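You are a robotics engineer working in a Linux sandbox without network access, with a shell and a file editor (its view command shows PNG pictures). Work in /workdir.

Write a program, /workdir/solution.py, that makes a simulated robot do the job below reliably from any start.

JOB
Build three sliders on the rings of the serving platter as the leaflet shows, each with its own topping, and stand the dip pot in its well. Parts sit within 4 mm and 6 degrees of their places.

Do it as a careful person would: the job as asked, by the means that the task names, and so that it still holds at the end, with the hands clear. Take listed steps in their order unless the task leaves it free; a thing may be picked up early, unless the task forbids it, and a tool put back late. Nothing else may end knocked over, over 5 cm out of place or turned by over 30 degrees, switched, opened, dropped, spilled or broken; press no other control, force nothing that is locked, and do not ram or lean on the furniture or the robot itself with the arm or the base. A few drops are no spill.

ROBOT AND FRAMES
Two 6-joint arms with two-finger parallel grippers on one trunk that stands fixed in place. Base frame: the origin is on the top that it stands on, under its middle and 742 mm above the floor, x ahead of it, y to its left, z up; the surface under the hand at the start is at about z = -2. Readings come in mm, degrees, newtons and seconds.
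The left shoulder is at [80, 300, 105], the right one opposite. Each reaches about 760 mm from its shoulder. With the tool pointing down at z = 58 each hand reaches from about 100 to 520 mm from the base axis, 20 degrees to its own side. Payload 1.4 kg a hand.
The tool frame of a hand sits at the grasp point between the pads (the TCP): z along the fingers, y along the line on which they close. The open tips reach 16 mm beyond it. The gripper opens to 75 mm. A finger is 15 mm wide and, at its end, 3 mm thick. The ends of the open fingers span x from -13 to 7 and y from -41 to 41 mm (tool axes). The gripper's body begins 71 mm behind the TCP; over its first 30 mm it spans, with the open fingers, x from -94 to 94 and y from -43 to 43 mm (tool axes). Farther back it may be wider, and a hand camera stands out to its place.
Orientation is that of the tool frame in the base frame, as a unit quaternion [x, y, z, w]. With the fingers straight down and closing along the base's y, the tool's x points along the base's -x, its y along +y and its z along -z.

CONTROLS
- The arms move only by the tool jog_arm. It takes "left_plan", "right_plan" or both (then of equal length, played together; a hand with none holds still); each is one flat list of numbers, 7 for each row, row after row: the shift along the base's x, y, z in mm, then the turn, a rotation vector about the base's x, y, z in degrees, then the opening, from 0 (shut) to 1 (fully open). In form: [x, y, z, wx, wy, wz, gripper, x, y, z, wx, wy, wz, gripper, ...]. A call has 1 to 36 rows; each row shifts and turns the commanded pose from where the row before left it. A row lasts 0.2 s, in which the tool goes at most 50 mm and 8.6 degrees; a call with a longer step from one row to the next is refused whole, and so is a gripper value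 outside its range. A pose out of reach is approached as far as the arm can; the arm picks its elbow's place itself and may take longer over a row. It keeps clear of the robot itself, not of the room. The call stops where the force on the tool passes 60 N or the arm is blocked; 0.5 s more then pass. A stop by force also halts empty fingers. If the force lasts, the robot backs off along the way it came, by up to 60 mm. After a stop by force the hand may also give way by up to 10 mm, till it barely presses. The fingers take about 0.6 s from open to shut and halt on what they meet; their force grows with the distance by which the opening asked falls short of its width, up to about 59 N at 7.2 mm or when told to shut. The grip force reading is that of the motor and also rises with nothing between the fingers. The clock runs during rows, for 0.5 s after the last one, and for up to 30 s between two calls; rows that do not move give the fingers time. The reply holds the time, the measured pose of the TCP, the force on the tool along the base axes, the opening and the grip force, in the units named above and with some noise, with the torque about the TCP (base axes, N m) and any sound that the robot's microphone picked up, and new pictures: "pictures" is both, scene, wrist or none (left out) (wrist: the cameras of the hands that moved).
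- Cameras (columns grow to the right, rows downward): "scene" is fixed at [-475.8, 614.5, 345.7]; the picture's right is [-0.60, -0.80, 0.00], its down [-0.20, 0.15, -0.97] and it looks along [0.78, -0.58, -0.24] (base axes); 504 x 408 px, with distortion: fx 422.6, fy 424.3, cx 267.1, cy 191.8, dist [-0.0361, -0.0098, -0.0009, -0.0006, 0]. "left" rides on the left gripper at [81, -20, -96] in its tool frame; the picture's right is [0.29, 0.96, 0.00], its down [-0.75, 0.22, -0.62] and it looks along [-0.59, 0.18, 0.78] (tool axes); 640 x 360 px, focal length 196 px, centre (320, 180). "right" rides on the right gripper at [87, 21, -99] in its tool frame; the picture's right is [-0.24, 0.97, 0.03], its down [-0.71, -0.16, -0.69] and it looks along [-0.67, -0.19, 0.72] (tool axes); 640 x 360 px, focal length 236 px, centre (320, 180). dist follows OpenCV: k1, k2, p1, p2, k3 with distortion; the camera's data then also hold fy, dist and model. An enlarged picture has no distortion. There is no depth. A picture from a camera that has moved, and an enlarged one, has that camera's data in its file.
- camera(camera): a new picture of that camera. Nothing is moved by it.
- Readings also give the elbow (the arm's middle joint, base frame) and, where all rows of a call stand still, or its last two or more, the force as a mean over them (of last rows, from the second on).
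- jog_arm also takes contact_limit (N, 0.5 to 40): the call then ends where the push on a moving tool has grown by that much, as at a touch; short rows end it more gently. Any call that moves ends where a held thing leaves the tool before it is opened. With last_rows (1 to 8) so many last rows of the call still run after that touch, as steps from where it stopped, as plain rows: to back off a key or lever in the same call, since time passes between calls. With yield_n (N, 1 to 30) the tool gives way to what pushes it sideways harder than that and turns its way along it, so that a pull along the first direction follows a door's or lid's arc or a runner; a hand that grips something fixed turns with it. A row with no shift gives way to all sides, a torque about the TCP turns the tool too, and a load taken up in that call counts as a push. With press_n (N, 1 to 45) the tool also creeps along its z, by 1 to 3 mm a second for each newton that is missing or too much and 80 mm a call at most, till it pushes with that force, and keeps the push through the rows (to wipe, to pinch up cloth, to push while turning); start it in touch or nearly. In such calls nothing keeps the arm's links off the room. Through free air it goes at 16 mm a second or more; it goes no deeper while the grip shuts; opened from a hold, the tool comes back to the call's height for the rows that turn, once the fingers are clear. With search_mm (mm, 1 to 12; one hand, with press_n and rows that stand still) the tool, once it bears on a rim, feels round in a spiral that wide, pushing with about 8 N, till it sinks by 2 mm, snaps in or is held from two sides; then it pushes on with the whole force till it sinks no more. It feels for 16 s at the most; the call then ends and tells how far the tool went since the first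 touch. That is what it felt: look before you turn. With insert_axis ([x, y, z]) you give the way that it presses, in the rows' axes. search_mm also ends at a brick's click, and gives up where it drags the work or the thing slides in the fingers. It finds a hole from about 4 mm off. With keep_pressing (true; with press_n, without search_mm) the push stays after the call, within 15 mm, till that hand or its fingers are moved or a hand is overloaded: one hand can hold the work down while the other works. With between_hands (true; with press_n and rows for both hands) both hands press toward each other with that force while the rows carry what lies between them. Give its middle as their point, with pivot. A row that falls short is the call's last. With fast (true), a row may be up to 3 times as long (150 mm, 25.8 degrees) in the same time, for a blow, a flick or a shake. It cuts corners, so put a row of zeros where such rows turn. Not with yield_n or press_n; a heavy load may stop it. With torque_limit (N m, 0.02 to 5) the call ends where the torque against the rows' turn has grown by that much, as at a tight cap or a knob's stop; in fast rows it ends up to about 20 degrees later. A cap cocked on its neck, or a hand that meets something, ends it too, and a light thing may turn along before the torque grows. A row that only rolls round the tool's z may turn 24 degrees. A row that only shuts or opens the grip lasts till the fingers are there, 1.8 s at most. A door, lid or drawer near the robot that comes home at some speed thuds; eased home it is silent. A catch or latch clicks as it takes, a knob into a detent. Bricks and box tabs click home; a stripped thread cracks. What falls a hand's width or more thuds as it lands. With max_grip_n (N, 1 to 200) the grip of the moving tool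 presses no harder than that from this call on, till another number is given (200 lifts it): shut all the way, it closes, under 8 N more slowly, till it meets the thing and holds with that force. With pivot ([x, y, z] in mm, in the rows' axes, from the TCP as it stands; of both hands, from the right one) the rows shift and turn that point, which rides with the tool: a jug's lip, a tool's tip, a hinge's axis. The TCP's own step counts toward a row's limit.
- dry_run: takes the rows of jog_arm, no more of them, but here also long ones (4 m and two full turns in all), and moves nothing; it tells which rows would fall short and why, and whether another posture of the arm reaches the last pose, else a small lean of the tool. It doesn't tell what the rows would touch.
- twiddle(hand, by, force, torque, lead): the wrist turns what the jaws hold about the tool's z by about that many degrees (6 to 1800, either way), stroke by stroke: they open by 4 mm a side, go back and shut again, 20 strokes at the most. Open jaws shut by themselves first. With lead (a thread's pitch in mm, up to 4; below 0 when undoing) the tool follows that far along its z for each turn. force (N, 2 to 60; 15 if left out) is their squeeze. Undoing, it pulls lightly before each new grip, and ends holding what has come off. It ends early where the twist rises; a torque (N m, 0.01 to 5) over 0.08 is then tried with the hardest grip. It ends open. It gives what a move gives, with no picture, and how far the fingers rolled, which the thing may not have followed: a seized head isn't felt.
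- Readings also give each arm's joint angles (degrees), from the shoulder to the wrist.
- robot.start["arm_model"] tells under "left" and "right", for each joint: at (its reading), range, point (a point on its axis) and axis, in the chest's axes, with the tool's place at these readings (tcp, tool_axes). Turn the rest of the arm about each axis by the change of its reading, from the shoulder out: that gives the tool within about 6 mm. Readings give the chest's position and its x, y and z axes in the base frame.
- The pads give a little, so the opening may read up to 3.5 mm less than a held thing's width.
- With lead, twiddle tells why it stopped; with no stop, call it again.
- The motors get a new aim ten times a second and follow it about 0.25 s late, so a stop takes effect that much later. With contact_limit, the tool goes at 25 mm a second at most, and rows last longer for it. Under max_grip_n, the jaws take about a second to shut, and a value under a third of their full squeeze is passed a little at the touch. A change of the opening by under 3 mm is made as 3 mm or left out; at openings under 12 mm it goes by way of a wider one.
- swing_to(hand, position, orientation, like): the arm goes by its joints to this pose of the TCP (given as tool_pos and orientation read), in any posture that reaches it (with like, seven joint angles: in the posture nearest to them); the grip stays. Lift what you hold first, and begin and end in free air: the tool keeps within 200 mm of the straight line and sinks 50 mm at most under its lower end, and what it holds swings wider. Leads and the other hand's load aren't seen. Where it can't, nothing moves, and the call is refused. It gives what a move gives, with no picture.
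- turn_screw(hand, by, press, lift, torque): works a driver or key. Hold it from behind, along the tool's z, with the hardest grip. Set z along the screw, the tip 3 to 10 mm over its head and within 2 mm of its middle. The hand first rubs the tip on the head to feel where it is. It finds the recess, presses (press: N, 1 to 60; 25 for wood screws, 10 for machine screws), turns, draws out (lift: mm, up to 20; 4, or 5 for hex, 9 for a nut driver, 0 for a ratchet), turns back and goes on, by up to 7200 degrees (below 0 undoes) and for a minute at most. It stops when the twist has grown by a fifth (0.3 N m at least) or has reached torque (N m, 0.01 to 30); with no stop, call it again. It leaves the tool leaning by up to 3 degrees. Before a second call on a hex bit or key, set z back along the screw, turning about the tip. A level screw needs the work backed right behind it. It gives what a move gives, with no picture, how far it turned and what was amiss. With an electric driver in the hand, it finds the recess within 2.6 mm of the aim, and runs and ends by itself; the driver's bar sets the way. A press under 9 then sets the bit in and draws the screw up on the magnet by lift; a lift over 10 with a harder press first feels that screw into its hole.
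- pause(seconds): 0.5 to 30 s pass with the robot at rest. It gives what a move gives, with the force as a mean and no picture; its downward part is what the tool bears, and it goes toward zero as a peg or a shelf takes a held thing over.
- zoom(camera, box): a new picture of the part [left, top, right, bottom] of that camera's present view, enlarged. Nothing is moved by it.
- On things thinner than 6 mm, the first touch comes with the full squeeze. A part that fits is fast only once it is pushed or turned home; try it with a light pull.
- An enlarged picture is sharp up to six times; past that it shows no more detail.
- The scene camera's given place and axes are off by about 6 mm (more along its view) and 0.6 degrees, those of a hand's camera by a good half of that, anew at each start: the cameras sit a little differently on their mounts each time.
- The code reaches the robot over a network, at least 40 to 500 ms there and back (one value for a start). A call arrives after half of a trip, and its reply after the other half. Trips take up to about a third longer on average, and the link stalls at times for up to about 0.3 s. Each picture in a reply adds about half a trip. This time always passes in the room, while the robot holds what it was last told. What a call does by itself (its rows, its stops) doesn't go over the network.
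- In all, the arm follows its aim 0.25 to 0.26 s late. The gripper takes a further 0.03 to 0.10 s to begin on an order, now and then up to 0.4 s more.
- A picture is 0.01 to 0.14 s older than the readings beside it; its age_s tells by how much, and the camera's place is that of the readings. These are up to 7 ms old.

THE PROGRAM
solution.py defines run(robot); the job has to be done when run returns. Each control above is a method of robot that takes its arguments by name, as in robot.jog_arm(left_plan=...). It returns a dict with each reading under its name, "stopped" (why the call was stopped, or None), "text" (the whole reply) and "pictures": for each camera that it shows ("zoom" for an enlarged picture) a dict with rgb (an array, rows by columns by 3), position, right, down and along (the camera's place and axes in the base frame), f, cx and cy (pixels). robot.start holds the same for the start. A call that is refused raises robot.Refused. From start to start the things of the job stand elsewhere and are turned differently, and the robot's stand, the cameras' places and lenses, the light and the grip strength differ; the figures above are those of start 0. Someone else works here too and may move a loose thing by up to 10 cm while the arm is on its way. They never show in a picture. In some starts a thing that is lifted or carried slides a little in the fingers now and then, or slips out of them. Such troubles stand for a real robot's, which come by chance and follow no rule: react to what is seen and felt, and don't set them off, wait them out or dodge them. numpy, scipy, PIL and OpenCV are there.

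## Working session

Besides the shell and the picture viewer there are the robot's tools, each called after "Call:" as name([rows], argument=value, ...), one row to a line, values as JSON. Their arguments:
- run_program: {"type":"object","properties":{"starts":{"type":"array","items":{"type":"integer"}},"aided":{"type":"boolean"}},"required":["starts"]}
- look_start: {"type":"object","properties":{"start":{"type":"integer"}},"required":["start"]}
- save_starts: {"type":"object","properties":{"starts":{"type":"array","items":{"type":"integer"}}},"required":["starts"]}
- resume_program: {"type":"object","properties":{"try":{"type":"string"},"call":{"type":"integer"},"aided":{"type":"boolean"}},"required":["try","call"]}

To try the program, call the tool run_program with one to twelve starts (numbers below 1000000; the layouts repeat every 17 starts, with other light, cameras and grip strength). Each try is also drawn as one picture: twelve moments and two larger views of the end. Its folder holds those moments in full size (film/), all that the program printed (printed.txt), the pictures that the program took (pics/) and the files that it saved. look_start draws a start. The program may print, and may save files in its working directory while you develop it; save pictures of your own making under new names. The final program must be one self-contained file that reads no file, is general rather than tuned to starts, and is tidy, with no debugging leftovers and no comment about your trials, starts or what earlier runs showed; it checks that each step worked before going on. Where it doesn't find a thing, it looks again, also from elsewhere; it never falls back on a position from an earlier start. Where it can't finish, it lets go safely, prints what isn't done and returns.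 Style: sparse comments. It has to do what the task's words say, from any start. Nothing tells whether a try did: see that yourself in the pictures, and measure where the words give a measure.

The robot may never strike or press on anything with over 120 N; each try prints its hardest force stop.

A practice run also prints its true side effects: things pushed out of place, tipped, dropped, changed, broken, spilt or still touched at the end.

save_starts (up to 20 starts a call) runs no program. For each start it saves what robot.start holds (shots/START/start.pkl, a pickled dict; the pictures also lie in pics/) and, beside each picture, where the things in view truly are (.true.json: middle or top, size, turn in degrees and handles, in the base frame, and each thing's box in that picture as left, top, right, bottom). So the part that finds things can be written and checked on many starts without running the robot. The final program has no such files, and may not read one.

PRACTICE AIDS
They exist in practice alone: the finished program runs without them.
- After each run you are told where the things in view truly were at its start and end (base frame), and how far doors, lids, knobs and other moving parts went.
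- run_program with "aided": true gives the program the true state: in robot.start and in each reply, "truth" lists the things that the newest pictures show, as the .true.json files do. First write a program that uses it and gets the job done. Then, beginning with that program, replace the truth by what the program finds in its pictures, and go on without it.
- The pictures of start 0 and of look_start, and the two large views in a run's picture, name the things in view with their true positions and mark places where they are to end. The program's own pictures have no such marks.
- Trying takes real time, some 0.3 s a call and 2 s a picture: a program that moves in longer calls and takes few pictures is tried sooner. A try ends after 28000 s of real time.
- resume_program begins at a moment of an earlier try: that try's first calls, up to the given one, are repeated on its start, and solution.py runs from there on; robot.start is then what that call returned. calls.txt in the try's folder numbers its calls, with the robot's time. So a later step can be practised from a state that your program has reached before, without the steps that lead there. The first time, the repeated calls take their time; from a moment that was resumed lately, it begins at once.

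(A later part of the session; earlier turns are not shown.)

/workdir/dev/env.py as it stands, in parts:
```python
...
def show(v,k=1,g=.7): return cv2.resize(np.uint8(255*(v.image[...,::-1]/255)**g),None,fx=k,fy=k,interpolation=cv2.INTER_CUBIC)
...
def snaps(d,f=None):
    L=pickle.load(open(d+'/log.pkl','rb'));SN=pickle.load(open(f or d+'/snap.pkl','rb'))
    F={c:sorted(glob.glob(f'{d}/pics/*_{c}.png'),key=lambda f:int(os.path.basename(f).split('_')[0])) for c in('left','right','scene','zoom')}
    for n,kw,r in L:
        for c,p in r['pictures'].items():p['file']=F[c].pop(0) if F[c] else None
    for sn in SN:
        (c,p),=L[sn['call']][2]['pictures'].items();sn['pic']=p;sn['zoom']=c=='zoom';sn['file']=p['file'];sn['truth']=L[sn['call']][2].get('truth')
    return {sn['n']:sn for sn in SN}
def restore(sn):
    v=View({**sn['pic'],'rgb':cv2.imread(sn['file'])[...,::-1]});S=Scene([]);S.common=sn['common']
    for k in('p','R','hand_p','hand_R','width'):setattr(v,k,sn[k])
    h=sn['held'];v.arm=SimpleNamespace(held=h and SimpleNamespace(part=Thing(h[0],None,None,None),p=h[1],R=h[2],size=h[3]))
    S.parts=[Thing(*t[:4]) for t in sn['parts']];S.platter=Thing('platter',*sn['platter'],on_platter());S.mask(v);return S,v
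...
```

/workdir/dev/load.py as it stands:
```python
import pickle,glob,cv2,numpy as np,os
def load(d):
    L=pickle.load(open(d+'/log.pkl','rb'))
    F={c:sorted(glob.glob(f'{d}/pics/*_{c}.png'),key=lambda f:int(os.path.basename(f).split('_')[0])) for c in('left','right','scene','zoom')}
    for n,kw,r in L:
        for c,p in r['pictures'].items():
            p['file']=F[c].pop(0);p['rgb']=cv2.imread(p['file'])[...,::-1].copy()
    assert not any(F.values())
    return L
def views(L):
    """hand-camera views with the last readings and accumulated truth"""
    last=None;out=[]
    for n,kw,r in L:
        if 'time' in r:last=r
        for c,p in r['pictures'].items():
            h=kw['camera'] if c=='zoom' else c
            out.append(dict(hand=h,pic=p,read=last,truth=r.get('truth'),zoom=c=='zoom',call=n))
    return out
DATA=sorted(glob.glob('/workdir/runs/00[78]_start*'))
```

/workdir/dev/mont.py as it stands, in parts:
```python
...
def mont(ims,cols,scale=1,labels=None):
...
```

```bash
cd /workdir/dev; cat src/e_plan.py src/f_job.py; cat mk.sh
```

```text
TILTS = (0, 10, 20, 28)
TIP_HEIGHT = {'dip pot': 17., 'bottom bun': 3.5, 'patty': 3.}


def hand_points(arm, width):
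    """Points on the fingers, the gripper's body, the wrist and the camera, in the tool frame."""
    points = []
    for side in (-1, 1):
        sections = finger(width, side)
        rings = np.concatenate([np.linspace(a, b, 7) for a, b in zip(sections[:4], sections[1:])])
        points.append(np.linspace(rings[:, [0, 3]], rings[:, [1, 2]], 5).reshape(-1, 3))
    points.append(list(product((-125, -90), (-40, 0, 40), (-150,))))
    points.append(arm.eye + np.array(list(product((-15, 0, 15), (-15, 0, 15), (-35, -18, 0)))) @ arm.eye_axes.T)
    return np.vstack(points)


class Planner:
    """Chooses how to hold a part, and how high to travel, so that the hand touches nothing else."""

    def __init__(self, scene):
        self.scene = scene

    def opening(self, kind):
        return min(75., 2 * RADIUS[kind] * self.scene.size + 12)

    def obstacles(self, X, ignore=None):
        """For each thing, how far the points are outside its footprint, and the height of its top."""
        scene = self.scene
        for part in scene.parts:
            if part is not ignore:
                yield apart(X, part.p) - RADIUS[part.kind] * scene.size, scene.top(part)
        yield (abs((X - scene.platter.p) @ scene.platter.R) - scene.size * BOARD)[..., :2].max(-1), scene.platter.p[2]
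        for middle, R, half in scene.trays:
            yield abs((abs((X - middle) @ R) - half)[..., :2].max(-1)) - 3, scene.common[0] + TRAY_RIM

    def clearance(self, X, foot, ignore):
        gaps = [np.maximum(outside, X[:, 2] - top).min() for outside, top in self.obstacles(X, ignore)
                if top > foot[2] + 2]
        # The leaflet leans back from somewhere behind the work.
        leaflet = max(440, foot[0] + 50) + 0.52 * (X[:, 2] - self.scene.common[0]) - X[:, 0]
        return min(gaps + [leaflet.min()])

    def grip_pose(self, kind, foot, axes, yaw, tilt):
        R = attitude(yaw, tilt)
        offset = -R @ [-2 + 0.07 * tilt, 0, 14]
        offset[2] = TIP_HEIGHT.get(kind, 2.5) - (finger(0, 1)[0] @ R[2]).min()
        return foot + axes @ offset, axes @ R

    def approach(self, arm, part, foot, axes, tilt, height, avoid=()):
        """The best way for this arm to hold the part at this place: its cost and its yaw."""
        bearing, points, options = arm.bearing(foot), hand_points(arm, self.opening(part.kind)), []
        for turn in range(-100, 101, 10) if apart(foot, arm.base) < 620 else ():
            p, R = self.grip_pose(part.kind, foot, axes, bearing + turn, tilt)
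            X = p + points @ R.T
            gap = self.clearance(X, foot, part)
            if gap > -3 and apart(X, arm.base).min() > 95 and norm(X[:, :2], axis=1).min() > 75:
                tried = sum(20 * (abs(bearing + turn - yaw) < 35) for other, yaw in avoid if other is arm)
                options.append(((turn / 45) ** 2 + max(0, 8 - gap) ** 2 / 3 + tried, bearing + turn, p, R))
        for cost, yaw, p, R in sorted(options, key=lambda o: o[0]):
            ends = p, p + max(height - foot[2], 0) * UP
            if all(arm.joints(e, R)[1] > -15 for e in ends) and all(arm.reading_for(e, R)[2] > 2.5 for e in ends):
                return cost, yaw
        return np.inf, None

    def direct(self, part, source, axes, target, avoid=()):
        """The best single carry."""
        height = max([self.scene.top(p) for p in self.scene.parts] + [source[2], target[2]]) + 14
        best = SimpleNamespace(cost=np.inf)
        for tilt, arm in product(TILTS, self.scene.arms):
            cost = (tilt / 14) ** 2
            if cost < best.cost:
                place_cost = self.approach(arm, part, target, np.eye(3), tilt, height)[0]
                if cost + place_cost < best.cost:
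                    pick_cost, yaw = self.approach(arm, part, source, axes, tilt, height, avoid)
                    if cost + place_cost + pick_cost < best.cost:
                        best = SimpleNamespace(cost=cost + place_cost + pick_cost, part=part, arm=arm, tilt=tilt,
                                               yaw=yaw, stop=None)
        return best

    def route(self, part, target, avoid):
        """The next carry: to the target, or to a free place on the platter from which the other arm goes on."""
        scene, axes = self.scene, lean(part.R[:, 2])
        best = self.direct(part, part.p, axes, target, avoid)
        for x in (-112, 116, -65, -25):
            stop = np.array([x, 45., 0])
            spot = scene.spot(stop)
            if best.cost > 6 and all(apart(p.p, spot) > 64 * scene.size for p in scene.parts):
                first = self.direct(part, part.p, axes, spot, avoid)
                first.cost += 6 + self.direct(part, spot, np.eye(3), target).cost
                if first.cost < best.cost:
                    best, first.stop = first, stop
        return best

    def travel_height(self, arm, p, R):
        """The least height of the tool at which it can swing over to this pose."""
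        points = hand_points(arm, max(arm.width, arm.opening))[::3]
        if arm.held:
            points = np.vstack([points, arm.held.p + self.scene.size * CLOUD[arm.held.part.kind][::5] @ arm.held.R.T])
        X = np.vstack([at * [1, 1, 0] + points @ axes.T for at, axes in sweep(arm, *arm.pose(), p, R, 40)])
        floor = np.full(len(X), self.scene.common[0] + TRAY_RIM)
        for outside, top in self.obstacles(X):
            floor = np.where(outside < 12, np.maximum(floor, top), floor)
        return (floor - X[:, 2]).max() + 13


def sweep(arm, p0, R0, p1, R1, n):
    """Poses of an eased move that goes round the arm's base."""
    def polar(p, R):
        bearing = arm.bearing(p) * DEG
        turn = np.angle((R[1, 1] - 1j * R[0, 1]) / np.exp(1j * bearing))
        return np.array([bearing, apart(p, arm.base), p[2], bearing + turn])

    a, b = polar(p0, R0), polar(p1, R1)
    tip, poses = rotvec(rot((a[3] - b[3]) * UP) @ R1 @ R0.T), []
    for t in (1 - np.cos(np.linspace(0, np.pi, n + 1))) / 2:
        bearing, reach, z, yaw = a + t * (b - a)
        poses.append((arm.base + rot(bearing * UP) @ [reach, 0, z], rot((yaw - a[3]) * UP) @ rot(t * tip) @ R0))
    return poses


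SURVEY = [(25, 290, 140), (15, 160, 145), (-45, 160, 145), (-25, 290, 140)]
SEARCH = [(0, 220, 140), (-50, 280, 140), (-70, 220, 140), (-40, 340, 135), (-15, 340, 135), (40, 220, 140),
          (-20, 160, 145), (20, 340, 135), (-65, 350, 135), (-90, 200, 140)]
PARKED = (35, 180, 145)
SQUEEZE = {'dip pot': 9., 'bottom bun': 1.5, 'top bun': 1.5}
IN_WELL = 3


class Job:
    def __init__(self, robot):
        self.robot = robot
        self.arms = [Arm(name, robot.start) for name in ('left', 'right')]
        self.scene = Scene(self.arms)
        self.planner = Planner(self.scene)

    # Moving

    def jog(self, steps, rest=1, **options):
        plans = {arm.name + '_plan': [float(v) for row in rows + [[0] * 6] * rest for v in (*row, arm.opening / 75)]
                 for arm, rows in steps.items()}
        reply = self.robot.jog_arm(**plans, **options)
        for arm in self.arms:
            arm.read(reply)
        if reply['stopped'] or any('reach' in k or 'sound' in k for k in reply): print('   !!', reply['stopped'], [(k, v) for k, v in reply.items() if 'reach' in k or 'sound' in k])  #D
        return reply

    def move(self, goals, stride=42., **options):
        """Moves hands to true poses, by at most stride mm a row."""
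        ends = {arm: arm.reading_for(*pose)[:2] for arm, pose in goals.items()}
        for n in range(1, 35):
            steps = {}
            for arm, end in ends.items():
                poses = sweep(arm, arm.p, arm.R, *end, n)
                steps[arm] = [np.r_[q - p, rotvec(S @ R.T) / DEG] for (p, R), (q, S) in zip(poses, poses[1:])]
            if all(norm(row[:3]) <= stride and norm(row[3:]) <= 8.4 for rows in steps.values() for row in rows):
                return self.jog(steps, **options)
        self.move({arm: sweep(arm, *arm.pose(), *pose, 2)[1] for arm, pose in goals.items()}, stride)
        return self.move(goals, stride, **options)

    def settle(self, arm, point, target, across, above):
        """Steps a point of the hand down to just above a target. Single rows are the arm's most exact moves."""
        for _ in range(14):
            p, R = arm.pose()
            miss = target - p - R @ point
            gap, off = -miss[2], norm(miss[:2])
            print('      settle', -miss)  #D
            if gap < above and off < (across if gap > 0 else 1.6 * across):
                return True
            height = max(gap / 2 - 1, 0.6 * above) + 0.7 * min(off, 2)
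            shift = np.r_[miss[:2], min(height - gap, 0)] if gap > 0 else 2.5 * UP
            self.jog({arm: [arm.nudge(shift / max(1, norm(shift) / 8))]}, rest=0)
        return False

    def travel(self, arm, p, R):
        """Up, over and down to a pose. False if the held part is lost on the way."""
        start_p, start_R = arm.pose()
        height = self.planner.travel_height(arm, p, R)
        legs = [(np.r_[p[:2], max(height, p[2])], R)]
        if start_p[2] < height - 3:
            legs.insert(0, (np.r_[start_p[:2], height + 2], start_R))
        if p[2] < height - 3:
            legs.append((p, R))
        for pose in legs:
            for _ in range(3):
                self.move({arm: pose}, 28. if arm.held else 42.)
                print('      travel', pose[0], arm.pose()[0] - pose[0], arm.width)  #D
                if arm.held and not self.gripping(arm, arm.held.part.kind):
                    return False
                if norm(arm.pose()[0] - pose[0]) < 8:
                    break
        return True

    def park(self, arm):
        p, R = arm.station(*PARKED)
        if norm(arm.pose()[0] - p) > 30:
            self.travel(arm, p, R)

    def make_room(self, arm):
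        self.park(self.arms[arm is self.arms[0]])

    # Looking

    def picture(self, arm, close=False):
        if not close:
            return self.robot.camera(camera=arm.name)['pictures'][arm.name]
        view = View(self.robot.start['pictures'][arm.name])
        view.p, view.R = arm.eye, arm.eye_axes
        middle, half = view.project(TIPS), np.array([16, 9]) * round(view.f / 26)
        box = [int(v) for v in (*(middle - half), *(middle + half))]
        return self.robot.zoom(camera=arm.name, box=box)['pictures']['zoom']

    def look(self, arm, close=False):
        """Takes a picture and brings the map up to date with it."""
        scene = self.scene
        for old in scene.views[:-4]:
            old.image = old.cover = None
        view = scene.add(arm, self.picture(arm, close))
        view.absent = scene.update(view)
        print('   look', len(scene.views), close, [t.kind[:3] for t in view.seen], 'absent', [t.kind for t in view.absent], view.slack[:3], round(scene.size, 4))  #D
        for part in [] if close else [thing for thing in view.absent if thing in scene.parts]:
            found = scene.discover(view, [part.kind])
            if found:
                print('   moved', part.kind, part.p, found.p)  #D
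                scene.parts[scene.parts.index(part)] = found
        return view

    def calibrate_cameras(self):
        views = {arm: [] for arm in self.arms}
        for station in reversed(SURVEY):
            self.move({arm: arm.station(*station) for arm in self.arms}, rest=2)
            for arm in self.arms:
                view = View(self.picture(arm, close=True))
                view.p, view.R = arm.stated_eye, arm.eye_axes
                views[arm].append(view)
        for arm in self.arms:
            shift, score = fingertips(views[arm], arm.width)
            print('   tips', arm.name, shift, round(score, 2))  #D
            if score < 0.25:
                raise Unfinished(f'the {arm.name} camera does not show the fingertips')
            arm.eye = arm.stated_eye + shift

    def survey(self):
        scene = self.scene
        self.calibrate_cameras()
        for arm in self.arms:
            scene.add(arm, self.robot.start['pictures'][arm.name])
            arm.opening = 0.
        for station in SURVEY:
            reply = self.move({arm: arm.station(*station) for arm in self.arms}, rest=2, pictures='wrist')
            for arm in self.arms:
                scene.add(arm, reply['pictures'][arm.name])
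        stations = list(SEARCH)
        while True:
            self.move({arm: arm.station(*PARKED) for arm in self.arms})
            missing = scene.take_stock()
            print('stock', missing, scene.common[:3], scene.size)  #D
            if not missing:
                return scene.find_trays()
            if not stations:
                raise Unfinished('not found: ' + ', '.join(missing))
            for arm in self.arms:
                for station in stations[:3]:
                    reply = self.move({arm: arm.station(*station)}, rest=2, pictures='wrist')
                    scene.add(arm, reply['pictures'][arm.name])
                self.move({arm: arm.station(*PARKED)})
            del stations[:3]

    def search(self, near):
        """Looks for the parts that are off the map, beginning near a point."""
        scene = self.scene
        stops = [(arm, arm.station(*station)) for arm in self.arms for station in SURVEY + SEARCH]
        stops.sort(key=lambda stop: apart(stop[1][0] - 40 * stop[1][1][:, 0], near))
        for arm, pose in stops:
            self.make_room(arm)
            self.travel(arm, *pose)
            view = self.look(arm)
            while scene.missing() and (found := scene.discover(view, scene.missing())):
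                print('   found', found.kind, found.p, found.R[:, 2])  #D
                scene.parts.append(found)
            if not scene.missing():
                return
        raise Unfinished('not found again: ' + ', '.join(scene.missing()))

    # Handling

    def gripping(self, arm, kind):
        return -17 < arm.width - 2 * RADIUS[kind] * self.scene.size < 5

    def open(self, arm, kind):
        arm.opening, arm.held = self.planner.opening(kind), None
        for _ in range(3):
            if arm.width < arm.opening - 3:
                self.jog({arm: []}, rest=3)

    def rise(self, arm, by):
        p, R = arm.pose()
        for _ in range(3):
            if arm.pose()[0][2] < p[2] + by - 6:
                self.move({arm: (p + by * UP, R)}, 12.)

    def measure_held(self, arm):
        """Updates where the part sits in the fingers, from how its outline has moved. False if it is not there."""
        view, held = self.look(arm, True), arm.held
        first, kind = held.first, held.part.kind
        p, R = view.hand_p + view.hand_R @ held.fit_p, view.hand_R @ held.fit_R
        fits = [fit(view, kind, p, R, held.size, *freedom) for freedom in ((2., 2.), (9., 10.))]
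        fits = [found for found in fits if confirmed(view, found)]
        if not fits or not self.gripping(arm, kind):
            print('   held part not seen', arm.width)  #D
            return False
        found = fits[0] if fits[0].match > fits[-1].match - 0.08 else fits[-1]
        held.fit_p, held.fit_R = (found.p - view.hand_p) @ view.hand_R, view.hand_R.T @ found.R
        middle = HEIGHT[kind] / 2 * UP
        slide = held.fit_p - first.fit_p + (held.fit_R - first.fit_R) @ middle
        turn = rotvec(held.fit_R @ inv(first.fit_R))
        # Depth and tilt are measured poorly, so they count only as far as something clearly has changed.
        ray = (held.fit_p - arm.eye) / norm(held.fit_p - arm.eye)
        slide -= ray * (slide @ ray) / (1 + norm(np.cross(slide, ray)) ** 4)
        held.R = rot(turn * (1 - 1 / (1 + (norm(turn) / (6 * DEG)) ** 4))) @ first.R
        held.p = first.p + slide - (held.R - first.R) @ middle
        print('   held', held.p, 'raw', held.fit_p - first.fit_p, turn / DEG, [round(float(f.match), 2) for f in fits], arm.width)  #D
        return True

    def reach_for(self, plan):
        """Brings the open fingers round the part. False if it has moved away or they do not get there."""
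        scene, arm, part = self.scene, plan.arm, plan.part

        def goal(above=0.):
            p, R = self.planner.grip_pose(part.kind, part.p, lean(part.R[:, 2]), plan.yaw, plan.tilt)
            return p + above * UP, R

        def still_there(close):
            if part not in self.look(arm, close).seen and part in scene.parts:
                scene.parts.remove(part)
            return part in scene.parts and apart(part.p, planned) < 10

        planned = part.p
        over = HEIGHT[part.kind] * scene.size - TIP_HEIGHT.get(part.kind, 2.5)
        self.make_room(arm)
        arm.opening = self.planner.opening(part.kind)
        self.travel(arm, *goal(max(over + 16, 36)))
        if not still_there(False):
            return False
        self.move({arm: goal(over + 6)}, 15.)
        if not still_there(True):
            return False
        p, R = goal(over + 1)
        self.settle(arm, TIPS, p + R @ TIPS, 2.2, 9.)
        self.move({arm: goal(4.)}, 15.)
        if not still_there(True):
            return False
        p, R = goal(-1.2)
        return self.settle(arm, TIPS, p + R @ TIPS, 1.6, 2.2)

    def pick(self, plan):
        """Takes the part up. False if it is not held afterwards."""
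        scene, arm, part = self.scene, plan.arm, plan.part
        if not self.reach_for(plan):
            return False
        arm.opening, across = 0., 2 * RADIUS[part.kind] * scene.size
        for _ in range(2):
            reply = self.jog({arm: []}, rest=4, max_grip_n=SQUEEZE.get(part.kind, 3.))
            print('   width', part.kind, round(arm.width - across, 1), reply[arm.name + '_gripper_force'])  #D
        scene.forget(part)
        closing = arm.pose()[1][:, 1]
        part.R = (np.eye(3) - np.clip(1 - (arm.width + 3) / across, 0, 0.3) * np.outer(closing, closing)) @ part.R
        view = self.look(arm, True)
        if part in view.seen and self.gripping(arm, part.kind):
            scene.parts.remove(part)
            arm.held = SimpleNamespace(part=part, size=scene.size, p=(part.p - view.hand_p) @ view.hand_R,
                                       R=view.hand_R.T @ part.R, fit_R=arm.eye_axes @ view.seen[part].R,
                                       fit_p=arm.eye + scene.size * arm.eye_axes @ view.seen[part].d)
            arm.held.first = copy(arm.held)
            print('   held', arm.held.p, arm.held.fit_p - arm.held.p)  #D
            self.rise(arm, 20)
            if self.measure_held(arm):
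                return True
        part.R = lean(part.R[:, 2])
        self.open(arm, part.kind)
        return False

    def put(self, plan, point):
        """Sets the held part down at a point of the platter's frame. Gives the part as it then lies."""
        scene, arm, kind = self.scene, plan.arm, plan.part.kind
        held, spot = arm.held, scene.spot(point)
        yaw = self.planner.approach(arm, plan.part, spot, np.eye(3), plan.tilt, spot[2] + 40)[1]
        if yaw is None:
            yaw = arm.bearing(spot)

        def goal(above):
            R = attitude(yaw, plan.tilt)
            R = lean(R @ held.R[:, 2]).T @ R
            return scene.spot(point) + above * UP - R @ held.p, R

        brim = max(-point[2], 0) * scene.size
        if not self.travel(arm, *goal(brim + 20)):
            self.open(arm, kind)
            return None
        self.look(arm)
        self.measure_held(arm)
        self.move({arm: goal(brim + 8)}, 15.)
        self.look(arm)
        self.measure_held(arm)
        if brim:
            self.settle(arm, held.p, scene.spot(point) + brim * UP, 0.6, 3.)
        self.settle(arm, held.p, scene.spot(point), 1., 2.8)
        self.open(arm, kind)
        part = Thing(kind, scene.spot(point), np.eye(3), on_platter(point[2]))
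        scene.parts.append(part)
        part.place = 9 if plan.stop is None else None
        self.look(arm, True)
        self.rise(arm, HEIGHT[kind] + 16)
        self.look(arm)
        self.look(arm, True)
        print('   placed', kind, (part.p - scene.spot(point)) @ scene.platter.R)  #D
        return part

    def serve(self, kind, place, point):
        scene, avoid, near = self.scene, [], self.scene.spot(point)
        for _ in range(8):
            if scene.missing():
                self.search(near)
            loose = [p for p in scene.parts if p.kind == kind and p.place is None]
            loose = [p for p in loose if apart(p.p, scene.spot(point)) < 62] or loose
            plan = min((self.planner.route(p, scene.spot(point), avoid) for p in loose), key=lambda r: r.cost)
            if plan.cost == np.inf:
                raise Unfinished(f'no way to carry the {kind} to its place')
            print('PLAN', kind, place, plan.arm.name, plan.part.p, 'tilt', plan.tilt, 'turn', round(plan.yaw - plan.arm.bearing(plan.part.p)), 'cost', round(plan.cost, 1), plan.stop)  #D
            if not self.pick(plan):
                near = plan.part.p
                continue
            part = self.put(plan, point if plan.stop is None else plan.stop)
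            near = plan.arm.pose()[0]
            if part and apart(part.p, scene.spot(point)) < 2.6:
                part.place = place
                return
        raise Unfinished(f'the {kind} does not come to lie in its place')

    def build(self):
        self.survey()
        scene = self.scene
        self.serve('dip pot', IN_WELL, WELL - WELL_DEPTH * UP)
        heights = np.zeros(3)
        for layer in LAYERS:
            source = np.mean([p.p for p in scene.parts if p.kind in layer], 0)
            for ring in sorted(range(3), key=lambda i: -apart(scene.spot(RINGS[i]), source)):
                self.serve(layer[ring], ring, RINGS[ring] + heights[ring] * UP)
                heights[ring] += HEIGHT[layer[ring]]
        for arm in self.arms:
            self.park(arm)


def run(robot):
    job = Job(robot)
    try:
        job.build()
        print('The platter is complete.')
    except Unfinished as reason:
        print('Not done:', reason)
#!/bin/sh
# mk.sh -> solution.py with debug lines and logger; mk.sh final -> clean file
cd /workdir
if [ "$1" = final ]; then cat dev/src/*.py | grep -v '#D$' > solution.py; else cat dev/src/*.py dev/logger.py > solution.py; fi
python3 -c "import ast;ast.parse(open('solution.py').read())"
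```

```bash
cd /workdir/dev; ls; cat logger.py env.py ed.py pl.py ev.py; cat t19.py
```

```text
base.py
ed.py
env.py
ev.py
fr.py
hl.sh
kin.py
load.py
logger.py
m1.png
m2.png
mk.sh
mont.py
ov.py
pl.py
poses0.pkl
poses1.pkl
probe.py
probe_fric.py
probe_soft.py
replay.py
src
src_bak1
survey.py
t1.py
t10.py
t11.py
t12.py
t13.py
t14.py
t15.py
t16.py
t17.py
t18.py
t19.py
t2.py
t3.py
t4.py
t5.py
t6.py
t7.py
t8.py
t9.py
tips.py
tr.py
truth.py
v1_first_complete.py
vis.py


# ---- development logger ----
import pickle as _pk, traceback as _tb
_LOG = []
np.set_printoptions(precision=1, suppress=True, linewidth=200)
_run = run
class _Spy:
    def __init__(s, r):
        s._r = r; s.start = r.start; s.Refused = r.Refused; s._keep('start', {}, r.start)
    def _keep(s, n, kw, r):
        d = dict(r); d['pictures'] = {c: {a: b for a, b in p.items() if a != 'rgb'} for c, p in r.get('pictures', {}).items()}
        _LOG.append((n, kw, d))
    def __getattr__(s, n):
        f = getattr(s._r, n)
        def g(**kw):
            try: r = f(**kw)
            except s.Refused as e:
                _LOG.append((n, kw, {'refused': str(e), 'pictures': {}})); raise
            s._keep(n, kw, r); return r
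        return g
_SNAP = []
_update = Scene.update
def _upd(self, view):
    pre = (view.p, view.R, [(t.kind, t.p, t.R) for t in self.parts])
    r = _update(self, view); h = view.arm.held
    _SNAP.append(dict(n=len(self.views), call=len(_LOG) - 1, arm=view.arm.name, p=view.p, R=view.R, hand_p=view.hand_p, hand_R=view.hand_R, width=view.width, common=self.common.copy(), pre=pre,
        parts=[(t.kind, t.p, t.R, t.rest, t in view.seen) for t in self.parts], platter=(self.platter.p, self.platter.R), held=h and (h.part.kind, h.p, h.R, h.size)))
    return r
Scene.update = _upd
def run(robot):
    import contextlib
    with open('out.txt', 'w') as f, contextlib.redirect_stdout(f):
        try: _run(_Spy(robot))
        except Exception: print(_tb.format_exc())
    _pk.dump(_SNAP, open('snap.pkl', 'wb'))
    _pk.dump(_LOG, open('log.pkl', 'wb'))
    print(open('out.txt').read()[-80:])
import sys,glob,time;sys.path.insert(0,'/workdir/dev')
from load import *; from mont import mont
for f in sorted(glob.glob('/workdir/dev/src/*.py')):exec(compile(open(f).read(),f,'exec'))
np.set_printoptions(precision=2,suppress=True,linewidth=200)
def dots(im,U,col,k=1,r=12):
    for u in U: cv2.circle(im,tuple(map(int,np.clip(((u+.5)*k-.5)*16,-1e6,1e6))),r,col,-1,cv2.LINE_AA,4)
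def show(v,k=1,g=.7): return cv2.resize(np.uint8(255*(v.image[...,::-1]/255)**g),None,fx=k,fy=k,interpolation=cv2.INTER_CUBIC)
def drawfit(im,f,k=1):dots(im,f.points[f.on_edge],(0,255,0),k);dots(im,f.points[~f.on_edge],(0,0,255),k)
def label(im,u,t):cv2.putText(im,t,(int(u[0])-20,int(u[1])),0,.4,(255,255,0),1,cv2.LINE_AA)
def snaps(d,f=None):
    L=pickle.load(open(d+'/log.pkl','rb'));SN=pickle.load(open(f or d+'/snap.pkl','rb'))
    F={c:sorted(glob.glob(f'{d}/pics/*_{c}.png'),key=lambda f:int(os.path.basename(f).split('_')[0])) for c in('left','right','scene','zoom')}
    for n,kw,r in L:
        for c,p in r['pictures'].items():p['file']=F[c].pop(0) if F[c] else None
    for sn in SN:
        (c,p),=L[sn['call']][2]['pictures'].items();sn['pic']=p;sn['zoom']=c=='zoom';sn['file']=p['file'];sn['truth']=L[sn['call']][2].get('truth')
    return {sn['n']:sn for sn in SN}
def restore(sn):
    v=View({**sn['pic'],'rgb':cv2.imread(sn['file'])[...,::-1]});S=Scene([]);S.common=sn['common']
    for k in('p','R','hand_p','hand_R','width'):setattr(v,k,sn[k])
    h=sn['held'];v.arm=SimpleNamespace(held=h and SimpleNamespace(part=Thing(h[0],None,None,None),p=h[1],R=h[2],size=h[3]))
    S.parts=[Thing(*t[:4]) for t in sn['parts']];S.platter=Thing('platter',*sn['platter'],on_platter());S.mask(v);return S,v
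def overlay(sn,k=1):
    S,v=restore(sn);im=show(v,k);h=v.arm.held
    for kind,p,R,s,rank in [(t.kind,t.p,t.R,S.size,v.rank.get(t,0)) for t in S.parts+[S.platter] if t is S.platter or not S.covered(t)]+([(h.part.kind,v.hand_p+v.hand_R@h.p,v.hand_R@h.R,h.size,200)] if h else []):
        f=fit(v,kind,p,R,s,8.,1.5,rank)
        if f and norm(p-v.p)<400:
            drawfit(im,f,k);label(im,f.points.mean(0)*k,f'{kind[:3]} m{f.match:.2f} s{f.shown:.2f} L{likeness(v,f,rank):.2f}')
    label(im,(25,12),str(sn['n']));return im
def light(d):
    L=pickle.load(open(d+'/log.pkl','rb'))
    for p in L[0][2]['pictures'].values():p['rgb']=np.zeros((2,2,3))
    return L
def sub(f,a,b,n=1):
    f='/workdir/dev/src/'+[x for x in __import__('os').listdir('/workdir/dev/src') if x.startswith(f)][0]
    s=open(f).read();assert s.count(a)>=1,(f,a);assert n==0 or s.count(a)==1,(f,a,s.count(a));open(f,'w').write(s.replace(a,b))
# pl.py RUN..: per placement: true error in the hand's frame (x toward camera, y closing) before release, after opening, after rising, at the end
import sys,pickle,numpy as np
NM={'bottom bun':'bottom bun','patty':'fried patty','tomato':'tomato slice','onion':'onion slice','pineapple':'pineapple slice','top bun':'sesame top bun','dip pot':'dip pot'}
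def plat(T):
    P=[t for t in T if t['name'].startswith('serv')][0];s=P['size'][0]/300;a=np.radians(P['yaw']);R=np.array([[np.cos(a),-np.sin(a)],[np.sin(a),np.cos(a)]])
    return np.array([[-97,-32],[0,-32],[97,-32],[48.4,44]])*s@R.T+P['centre'][:2],s
if __name__=='__main__':
  for d in sys.argv[1:]:
    L=pickle.load(open(d+'/log.pkl','rb'));SN=pickle.load(open(d+'/snap.pkl','rb'));G,s=plat(L[0][2]['truth']);print(d,'size ratio %.3f'%(SN[-1]['common'][2]/s))
    for i,sn in enumerate(SN[:-1]):
        if sn['held'] and not SN[i+1]['held']:
            kind=sn['held'][0];g=min(G,key=lambda g:np.linalg.norm(g-sn['hand_p'][:2]));y=sn['hand_R'][:2,1];y=y/np.linalg.norm(y);A=np.array([[-y[1],y[0]],y]);out=[]
            for k in (i,i+1,i+2,-1):
                T=[t for t in L[SN[min(k,len(SN)-1)]['call']][2]['truth'] if t['name']==NM[kind]]
                t=min(T,key=lambda t:np.linalg.norm(t['centre'][:2]-g),default=None)
                out.append('%5.1f %5.1f t%d'%(*(A@(t['centre'][:2]-g)),t['tilt']) if t else '-')
            print('  %3d %-5s %-10s tilt %2.0f'%(sn['n'],sn['arm'],kind,np.degrees(np.arccos(-sn['hand_R'][2,2]))),' | '.join(out))
import sys,pickle,numpy as np,re,glob
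np.set_printoptions(precision=1,suppress=True,linewidth=200)
for d in sys.argv[1:]:
    o=open(d+'/out.txt').read();L=pickle.load(open(d+'/log.pkl','rb'))
    c=lambda w:o.count(w)
    print(d.split('/')[-1],'|',o.strip().split('\n')[-1][:70],'| plans',c('PLAN'),'stock',c('stock'),'moved',c('moved'),'found',c('found '),'shift',c('shifted'),'!!',c('!!'),'notseen',c('not seen'),'t',[r['time'] for _,_,r in L if 'time' in r][-1])
    T=None
    for n,kw,r in L:
        if r['pictures'] and r.get('truth') and any(t['name'].startswith('serv') for t in r['truth']):T=r['truth']
    if not T:continue
    P=[t for t in T if t['name'].startswith('serv')][0];s=P['size'][0]/300;a=np.radians(P['yaw']);R=np.array([[np.cos(a),-np.sin(a)],[np.sin(a),np.cos(a)]])
    G=np.array([[-97,-32],[0,-32],[97,-32],[48.4,44]])*s;out=[[],[],[],[]]
    for t in sorted([t for t in T if 'centre' in t],key=lambda t:t['centre'][2]):
        if t['name'].split()[-1] in('bun','patty','slice','pot'):
            e=np.linalg.norm((np.array(t['centre'][:2])-P['centre'][:2])@R-G,axis=1)
            if e.min()<30:out[e.argmin()].append(f"{t['name'][:3]} {e.min():.1f}"+(f"/{t['tilt']}°" if t['tilt'] else ''))
    print('     ',' | '.join(' '.join(x) for x in out))
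from env import *
ims=[]
for d in sys.argv[1:]:
  SN=snaps(d)
  for n in sorted(SN):
    if n+1 in SN and SN[n+1]['held'] and not SN[n]['held'] and SN[n+1]['held'][0] in('bottom bun','tomato','top bun'):
        kind=SN[n+1]['held'][0];S0,v0=restore(SN[n-1]);S,v=restore(SN[n])
        t=min([t for t in S0.parts if t.kind==kind],key=lambda t:norm(t.p-v0.hand_p))
        f0=fit(v0,kind,t.p,t.R,S.size,4.,.5);size=S.size*norm(t.p-v0.p)/norm(f0.p-v0.p)
        y=v.hand_R[:,1]*[1,1,0];y/=norm(y);B=np.column_stack([np.cross(UP,y),y,UP])
        def A(k):return B@np.diag(k)@B.T
        f=max([fit(v,kind,t.p,A([1,k,1]),size,3.,1.) for k in np.arange(.76,1.01,.02)],key=lambda f:f.evidence)
        Q=f.points[f.on_edge]
        def res(x):
            p,R=t.p+B[:,:2]@x[:2],A(1+x[2:]/50);P,T,_=outline(v,kind,p,R,size);X=p+size*P@R.T;U=v.project(X);N=(v.project(X+T@R.T)-v.project(X-T@R.T))[:,::-1]*[1,-1];N/=norm(N,axis=1)[:,None]
            j=norm(Q[:,None]-U[None],axis=2).argmin(1);res.U=U;return ((Q-U[j])*N[j]).sum(1)
        x0=np.r_[((f.p-v.p)*(t.p[2]-v.p[2])/(f.p[2]-v.p[2])+v.p-t.p)@B[:,:2],0,-5,0]
        r=least_squares(res,x0,diff_step=None,x_scale=1,jac='3-point',loss='soft_l1');D=2*RADIUS[kind]*size
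        print(n,kind[:3],'deficit %.1f'%(v.width-D),'shift',r.x[:2],'dD x,y',r.x[2:4]/50*D,'dH %.1f'%(r.x[4]/50*HEIGHT[kind]),'rms %.2f'%r.fun.std(),'size/S %.3f'%(size/S.size))
        im=show(v);res(r.x);dots(im,res.U,(0,255,0));ims.append(im[50:330,170:470])
cv2.imwrite('dev/m1.png',mont(ims[:15],5,1))
```

```bash
cd /workdir; export OMP_NUM_THREADS=1 OPENBLAS_NUM_THREADS=1; python3 dev/pl.py runs/019_start0 runs/019_start1; cat dev/ov.py dev/mont.py; ls runs | tail -8
```

```text
runs/019_start0 size ratio 1.013
   19 right dip pot    tilt 19   1.9   1.1 t0 |  -3.1   0.8 t0 |  -3.1   0.8 t0 |  -3.1   0.8 t0
   31 left  bottom bun tilt  1   0.3   2.3 t1 |  -0.5   3.0 t0 |  -0.5   3.0 t0 |  -0.5   3.0 t0
   43 left  bottom bun tilt  1  -0.7   1.6 t0 |  -0.9   0.2 t0 |  -0.9   0.2 t0 |  -0.9   0.2 t0
   55 left  bottom bun tilt  2   0.1  -2.2 t1 |   0.5  -0.9 t0 |   0.5  -0.9 t0 |   0.5  -0.9 t0
   67 left  patty      tilt  0   0.3   0.9 t0 |  -1.1   0.9 t0 |  -1.1   0.9 t0 |  -1.1   0.9 t0
   79 left  patty      tilt  0   1.0  -1.8 t0 |  -1.7  -0.9 t0 |  -1.7  -0.9 t0 |  -1.7  -0.9 t0
   91 left  patty      tilt  1  -1.5   1.0 t0 |  -0.1   0.8 t0 |  -0.1   0.8 t0 |  -0.1   0.8 t0
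  103 right tomato     tilt 12   5.6   1.4 t11 |   2.7   2.3 t0 |   2.7   2.3 t0 |   2.7   2.3 t0
  115 right onion      tilt  1   2.9   2.4 t0 |   0.7  -0.5 t0 |   0.7  -0.5 t0 |   0.7  -0.5 t0
  127 right pineapple  tilt  9   2.7  -0.3 t1 |  -0.8  -1.2 t0 |  -0.8  -1.2 t0 |  -0.8  -1.2 t0
  139 left  top bun    tilt  9   3.2  -1.8 t0 |  -0.3  -1.3 t0 |  -0.3  -1.3 t0 |  -0.3  -1.3 t0
  151 right top bun    tilt  9   4.7   1.1 t1 |   1.1   0.9 t0 |   1.1   0.9 t0 |   1.1   0.9 t0
  163 right top bun    tilt  7   3.4  -0.9 t2 |  -0.2  -0.4 t0 |  -0.2  -0.4 t0 |  -0.2  -0.4 t0
runs/019_start1 size ratio 1.014
   19 right dip pot    tilt  1   2.5  -0.1 t1 |  -1.7  -0.6 t0 |  -1.7  -0.6 t0 |  -1.7  -0.6 t0
   31 right bottom bun tilt  2   2.4  -0.6 t1 |   2.4  -0.6 t0 |   2.4  -0.6 t0 |   2.4  -0.6 t0
   43 left  bottom bun tilt  1  -1.3   1.1 t1 |   0.5  -0.2 t0 |   0.5  -0.2 t0 |   0.5  -0.2 t0
   55 left  bottom bun tilt  1   6.4  -0.1 t1 |   2.3  -0.7 t0 |   2.3  -0.7 t0 |   2.3  -0.7 t0
   67 left  patty      tilt  9  -1.3  -0.0 t0 |   0.1  -0.3 t0 |   0.1  -0.3 t0 |   0.1  -0.3 t0
   79 left  patty      tilt  1   1.0  -1.0 t1 |   0.1  -1.5 t0 |   0.1  -1.5 t0 |   0.1  -1.5 t0
   91 left  patty      tilt  1   3.2  -0.3 t1 |   0.1  -0.5 t0 |   0.1  -0.5 t0 |   0.1  -0.5 t0
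  103 left  tomato     tilt  2   4.2   0.1 t0 |   3.6  -1.2 t0 |   3.6  -1.2 t0 |   3.6  -1.2 t0
  115 right onion      tilt  1   3.0  -0.1 t1 |   1.2   0.9 t0 |   1.2   0.9 t0 |   1.2   0.9 t0
  127 right pineapple  tilt  2   1.7  -1.3 t2 |  -0.4  -0.5 t0 |  -0.4  -0.5 t0 |  -0.4  -0.5 t0
  139 right top bun    tilt  1   1.7   2.1 t1 |  -0.8   0.7 t0 |  -0.8   0.7 t0 |  -0.8   0.7 t0
  151 left  top bun    tilt  8   5.0  -0.0 t3 |  -0.3  -0.6 t0 |  -0.3  -0.6 t0 |  -0.3  -0.6 t0
  163 right top bun    tilt  1   4.5  -1.4 t1 |   1.7  -1.3 t0 |   1.7  -1.3 t0 |   1.7  -1.3 t0
from env import *
ims=[]
for a in sys.argv[2:]:
    if '_' in a:SN=snaps('runs/'+a)
    else:ims.append(overlay(SN[int(a)]))
cv2.imwrite('dev/m1.png',mont(ims,int(sys.argv[1]),1 if int(sys.argv[1])<3 else .8))
import sys,cv2,numpy as np
def mont(ims,cols,scale=1,labels=None):
    h=max(i.shape[0] for i in ims);w=max(i.shape[1] for i in ims)
    rows=(len(ims)+cols-1)//cols
    o=np.zeros((rows*h,cols*w,3),np.uint8)
    for k,i in enumerate(ims):
        r,c=divmod(k,cols);o[r*h:r*h+i.shape[0],c*w:c*w+i.shape[1]]=i
        if labels: cv2.putText(o,str(labels[k]),(c*w+4,r*h+18),0,0.6,(0,255,255),2)
    if scale!=1:o=cv2.resize(o,None,fx=scale,fy=scale,interpolation=cv2.INTER_AREA if scale<1 else cv2.INTER_CUBIC)
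    return o
if __name__=='__main__':
    out,cols,sc=sys.argv[1],int(sys.argv[2]),float(sys.argv[3])
    fs=sys.argv[4:]
    cv2.imwrite(out,mont([cv2.imread(f) for f in fs],cols,sc,[f[-32:-4] for f in fs]))
015_start2
016_start1
017_start1
018_start1
019_start0
019_start1
019_start2
019_start3
```

```bash
cd /workdir; export OMP_NUM_THREADS=1 OPENBLAS_NUM_THREADS=1; python3 dev/pl.py runs/019_start2 runs/019_start3 | cut -c1-70; cat > dev/t20.py <<'E'
from env import *
SN=snaps('runs/'+sys.argv[1]);ims=[]
for n in map(int,sys.argv[2:]):
    for k in (1,2,3):
        S,v=restore(SN[n+k]);ims.append(show(v))
cv2.imwrite('dev/m1.png',mont(ims,3,.8))
E
python3 dev/t20.py 019_start1 19 31 67 103 115 139
```

```text
runs/019_start2 size ratio 1.009
   19 right dip pot    tilt  0   1.8  -1.1 t1 |  -1.1  -1.8 t0 |  -1.1
   31 right bottom bun tilt  1   3.6  -0.2 t0 |   4.6  -0.1 t0 |   4.6
   43 right bottom bun tilt  0   2.8   2.6 t0 |   0.8   2.3 t0 |   0.8
   55 left  bottom bun tilt 19   6.1   0.9 t1 |   7.0  -0.9 t0 |   7.0
   67 right patty      tilt  9   6.8  -3.1 t1 |   3.6  -0.2 t0 |   3.6
   79 left  patty      tilt 19   4.7  -3.1 t1 |   0.3  -0.8 t0 |   0.3
   91 left  patty      tilt 26   5.0  -1.5 t1 |   2.2  -1.1 t0 |   2.2
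  103 right tomato     tilt 20   5.4   0.8 t0 |   4.1   1.2 t0 |   4.1
  115 right onion      tilt  0  -0.9  -0.7 t0 |   1.7   0.8 t0 |   1.7
  127 right pineapple  tilt  2   7.7  -2.0 t1 |   1.6  -0.3 t0 |   1.6
  139 right top bun    tilt  2   6.6   1.0 t2 |   2.7  -1.2 t0 |   2.7
  151 right top bun    tilt 10   0.9   2.9 t0 |   3.2   0.8 t0 |   3.2
  163 left  top bun    tilt 28   2.5  -0.9 t0 |   3.4  -0.4 t0 |   3.4
runs/019_start3 size ratio 1.008
   19 right dip pot    tilt 10   1.7   0.3 t0 |  -0.5   0.2 t0 |  -0.5
   31 right bottom bun tilt 10   5.4  -2.7 t0 |   3.4  -0.7 t0 |   3.4
   43 right bottom bun tilt 10   3.8   0.2 t0 |   3.8   0.2 t0 |   3.8
   55 right bottom bun tilt  0   0.8   1.1 t0 |   3.0   0.5 t0 |   3.0
   67 right patty      tilt 10   1.4  -0.7 t0 |   1.4  -0.7 t0 |   1.4
   79 right patty      tilt 28   1.2  -1.6 t0 |  -0.3   0.1 t0 |  -0.3
   91 left  patty      tilt 19   5.0   0.0 t1 |  -0.6   0.7 t0 |  -0.6
  103 right pineapple  tilt  1   1.5  -0.4 t1 |  -1.0   1.7 t0 |  -1.0
  111 right onion      tilt  1 -246.4 -239.8 t0 | -246.4 -239.8 t0 | -
  122 right onion      tilt  0   2.2  -1.3 t0 |   1.9  -0.3 t0 |   1.9
  134 right tomato     tilt 28   5.4  -0.7 t0 |   4.4  -0.7 t0 |   4.4
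  146 right top bun    tilt 10   2.3   0.2 t1 |   4.5   0.4 t0 |   4.5
  158 right top bun    tilt  9   1.0   5.7 t17 |   8.6   1.9 t0 |   8.
  170 left  top bun    tilt 28  49.9  50.3 t1 |  50.0  48.9 t0 |  50.0
  182 right top bun    tilt  1   0.4  -1.7 t1 |   0.4  -0.7 t0 |   0.4
```

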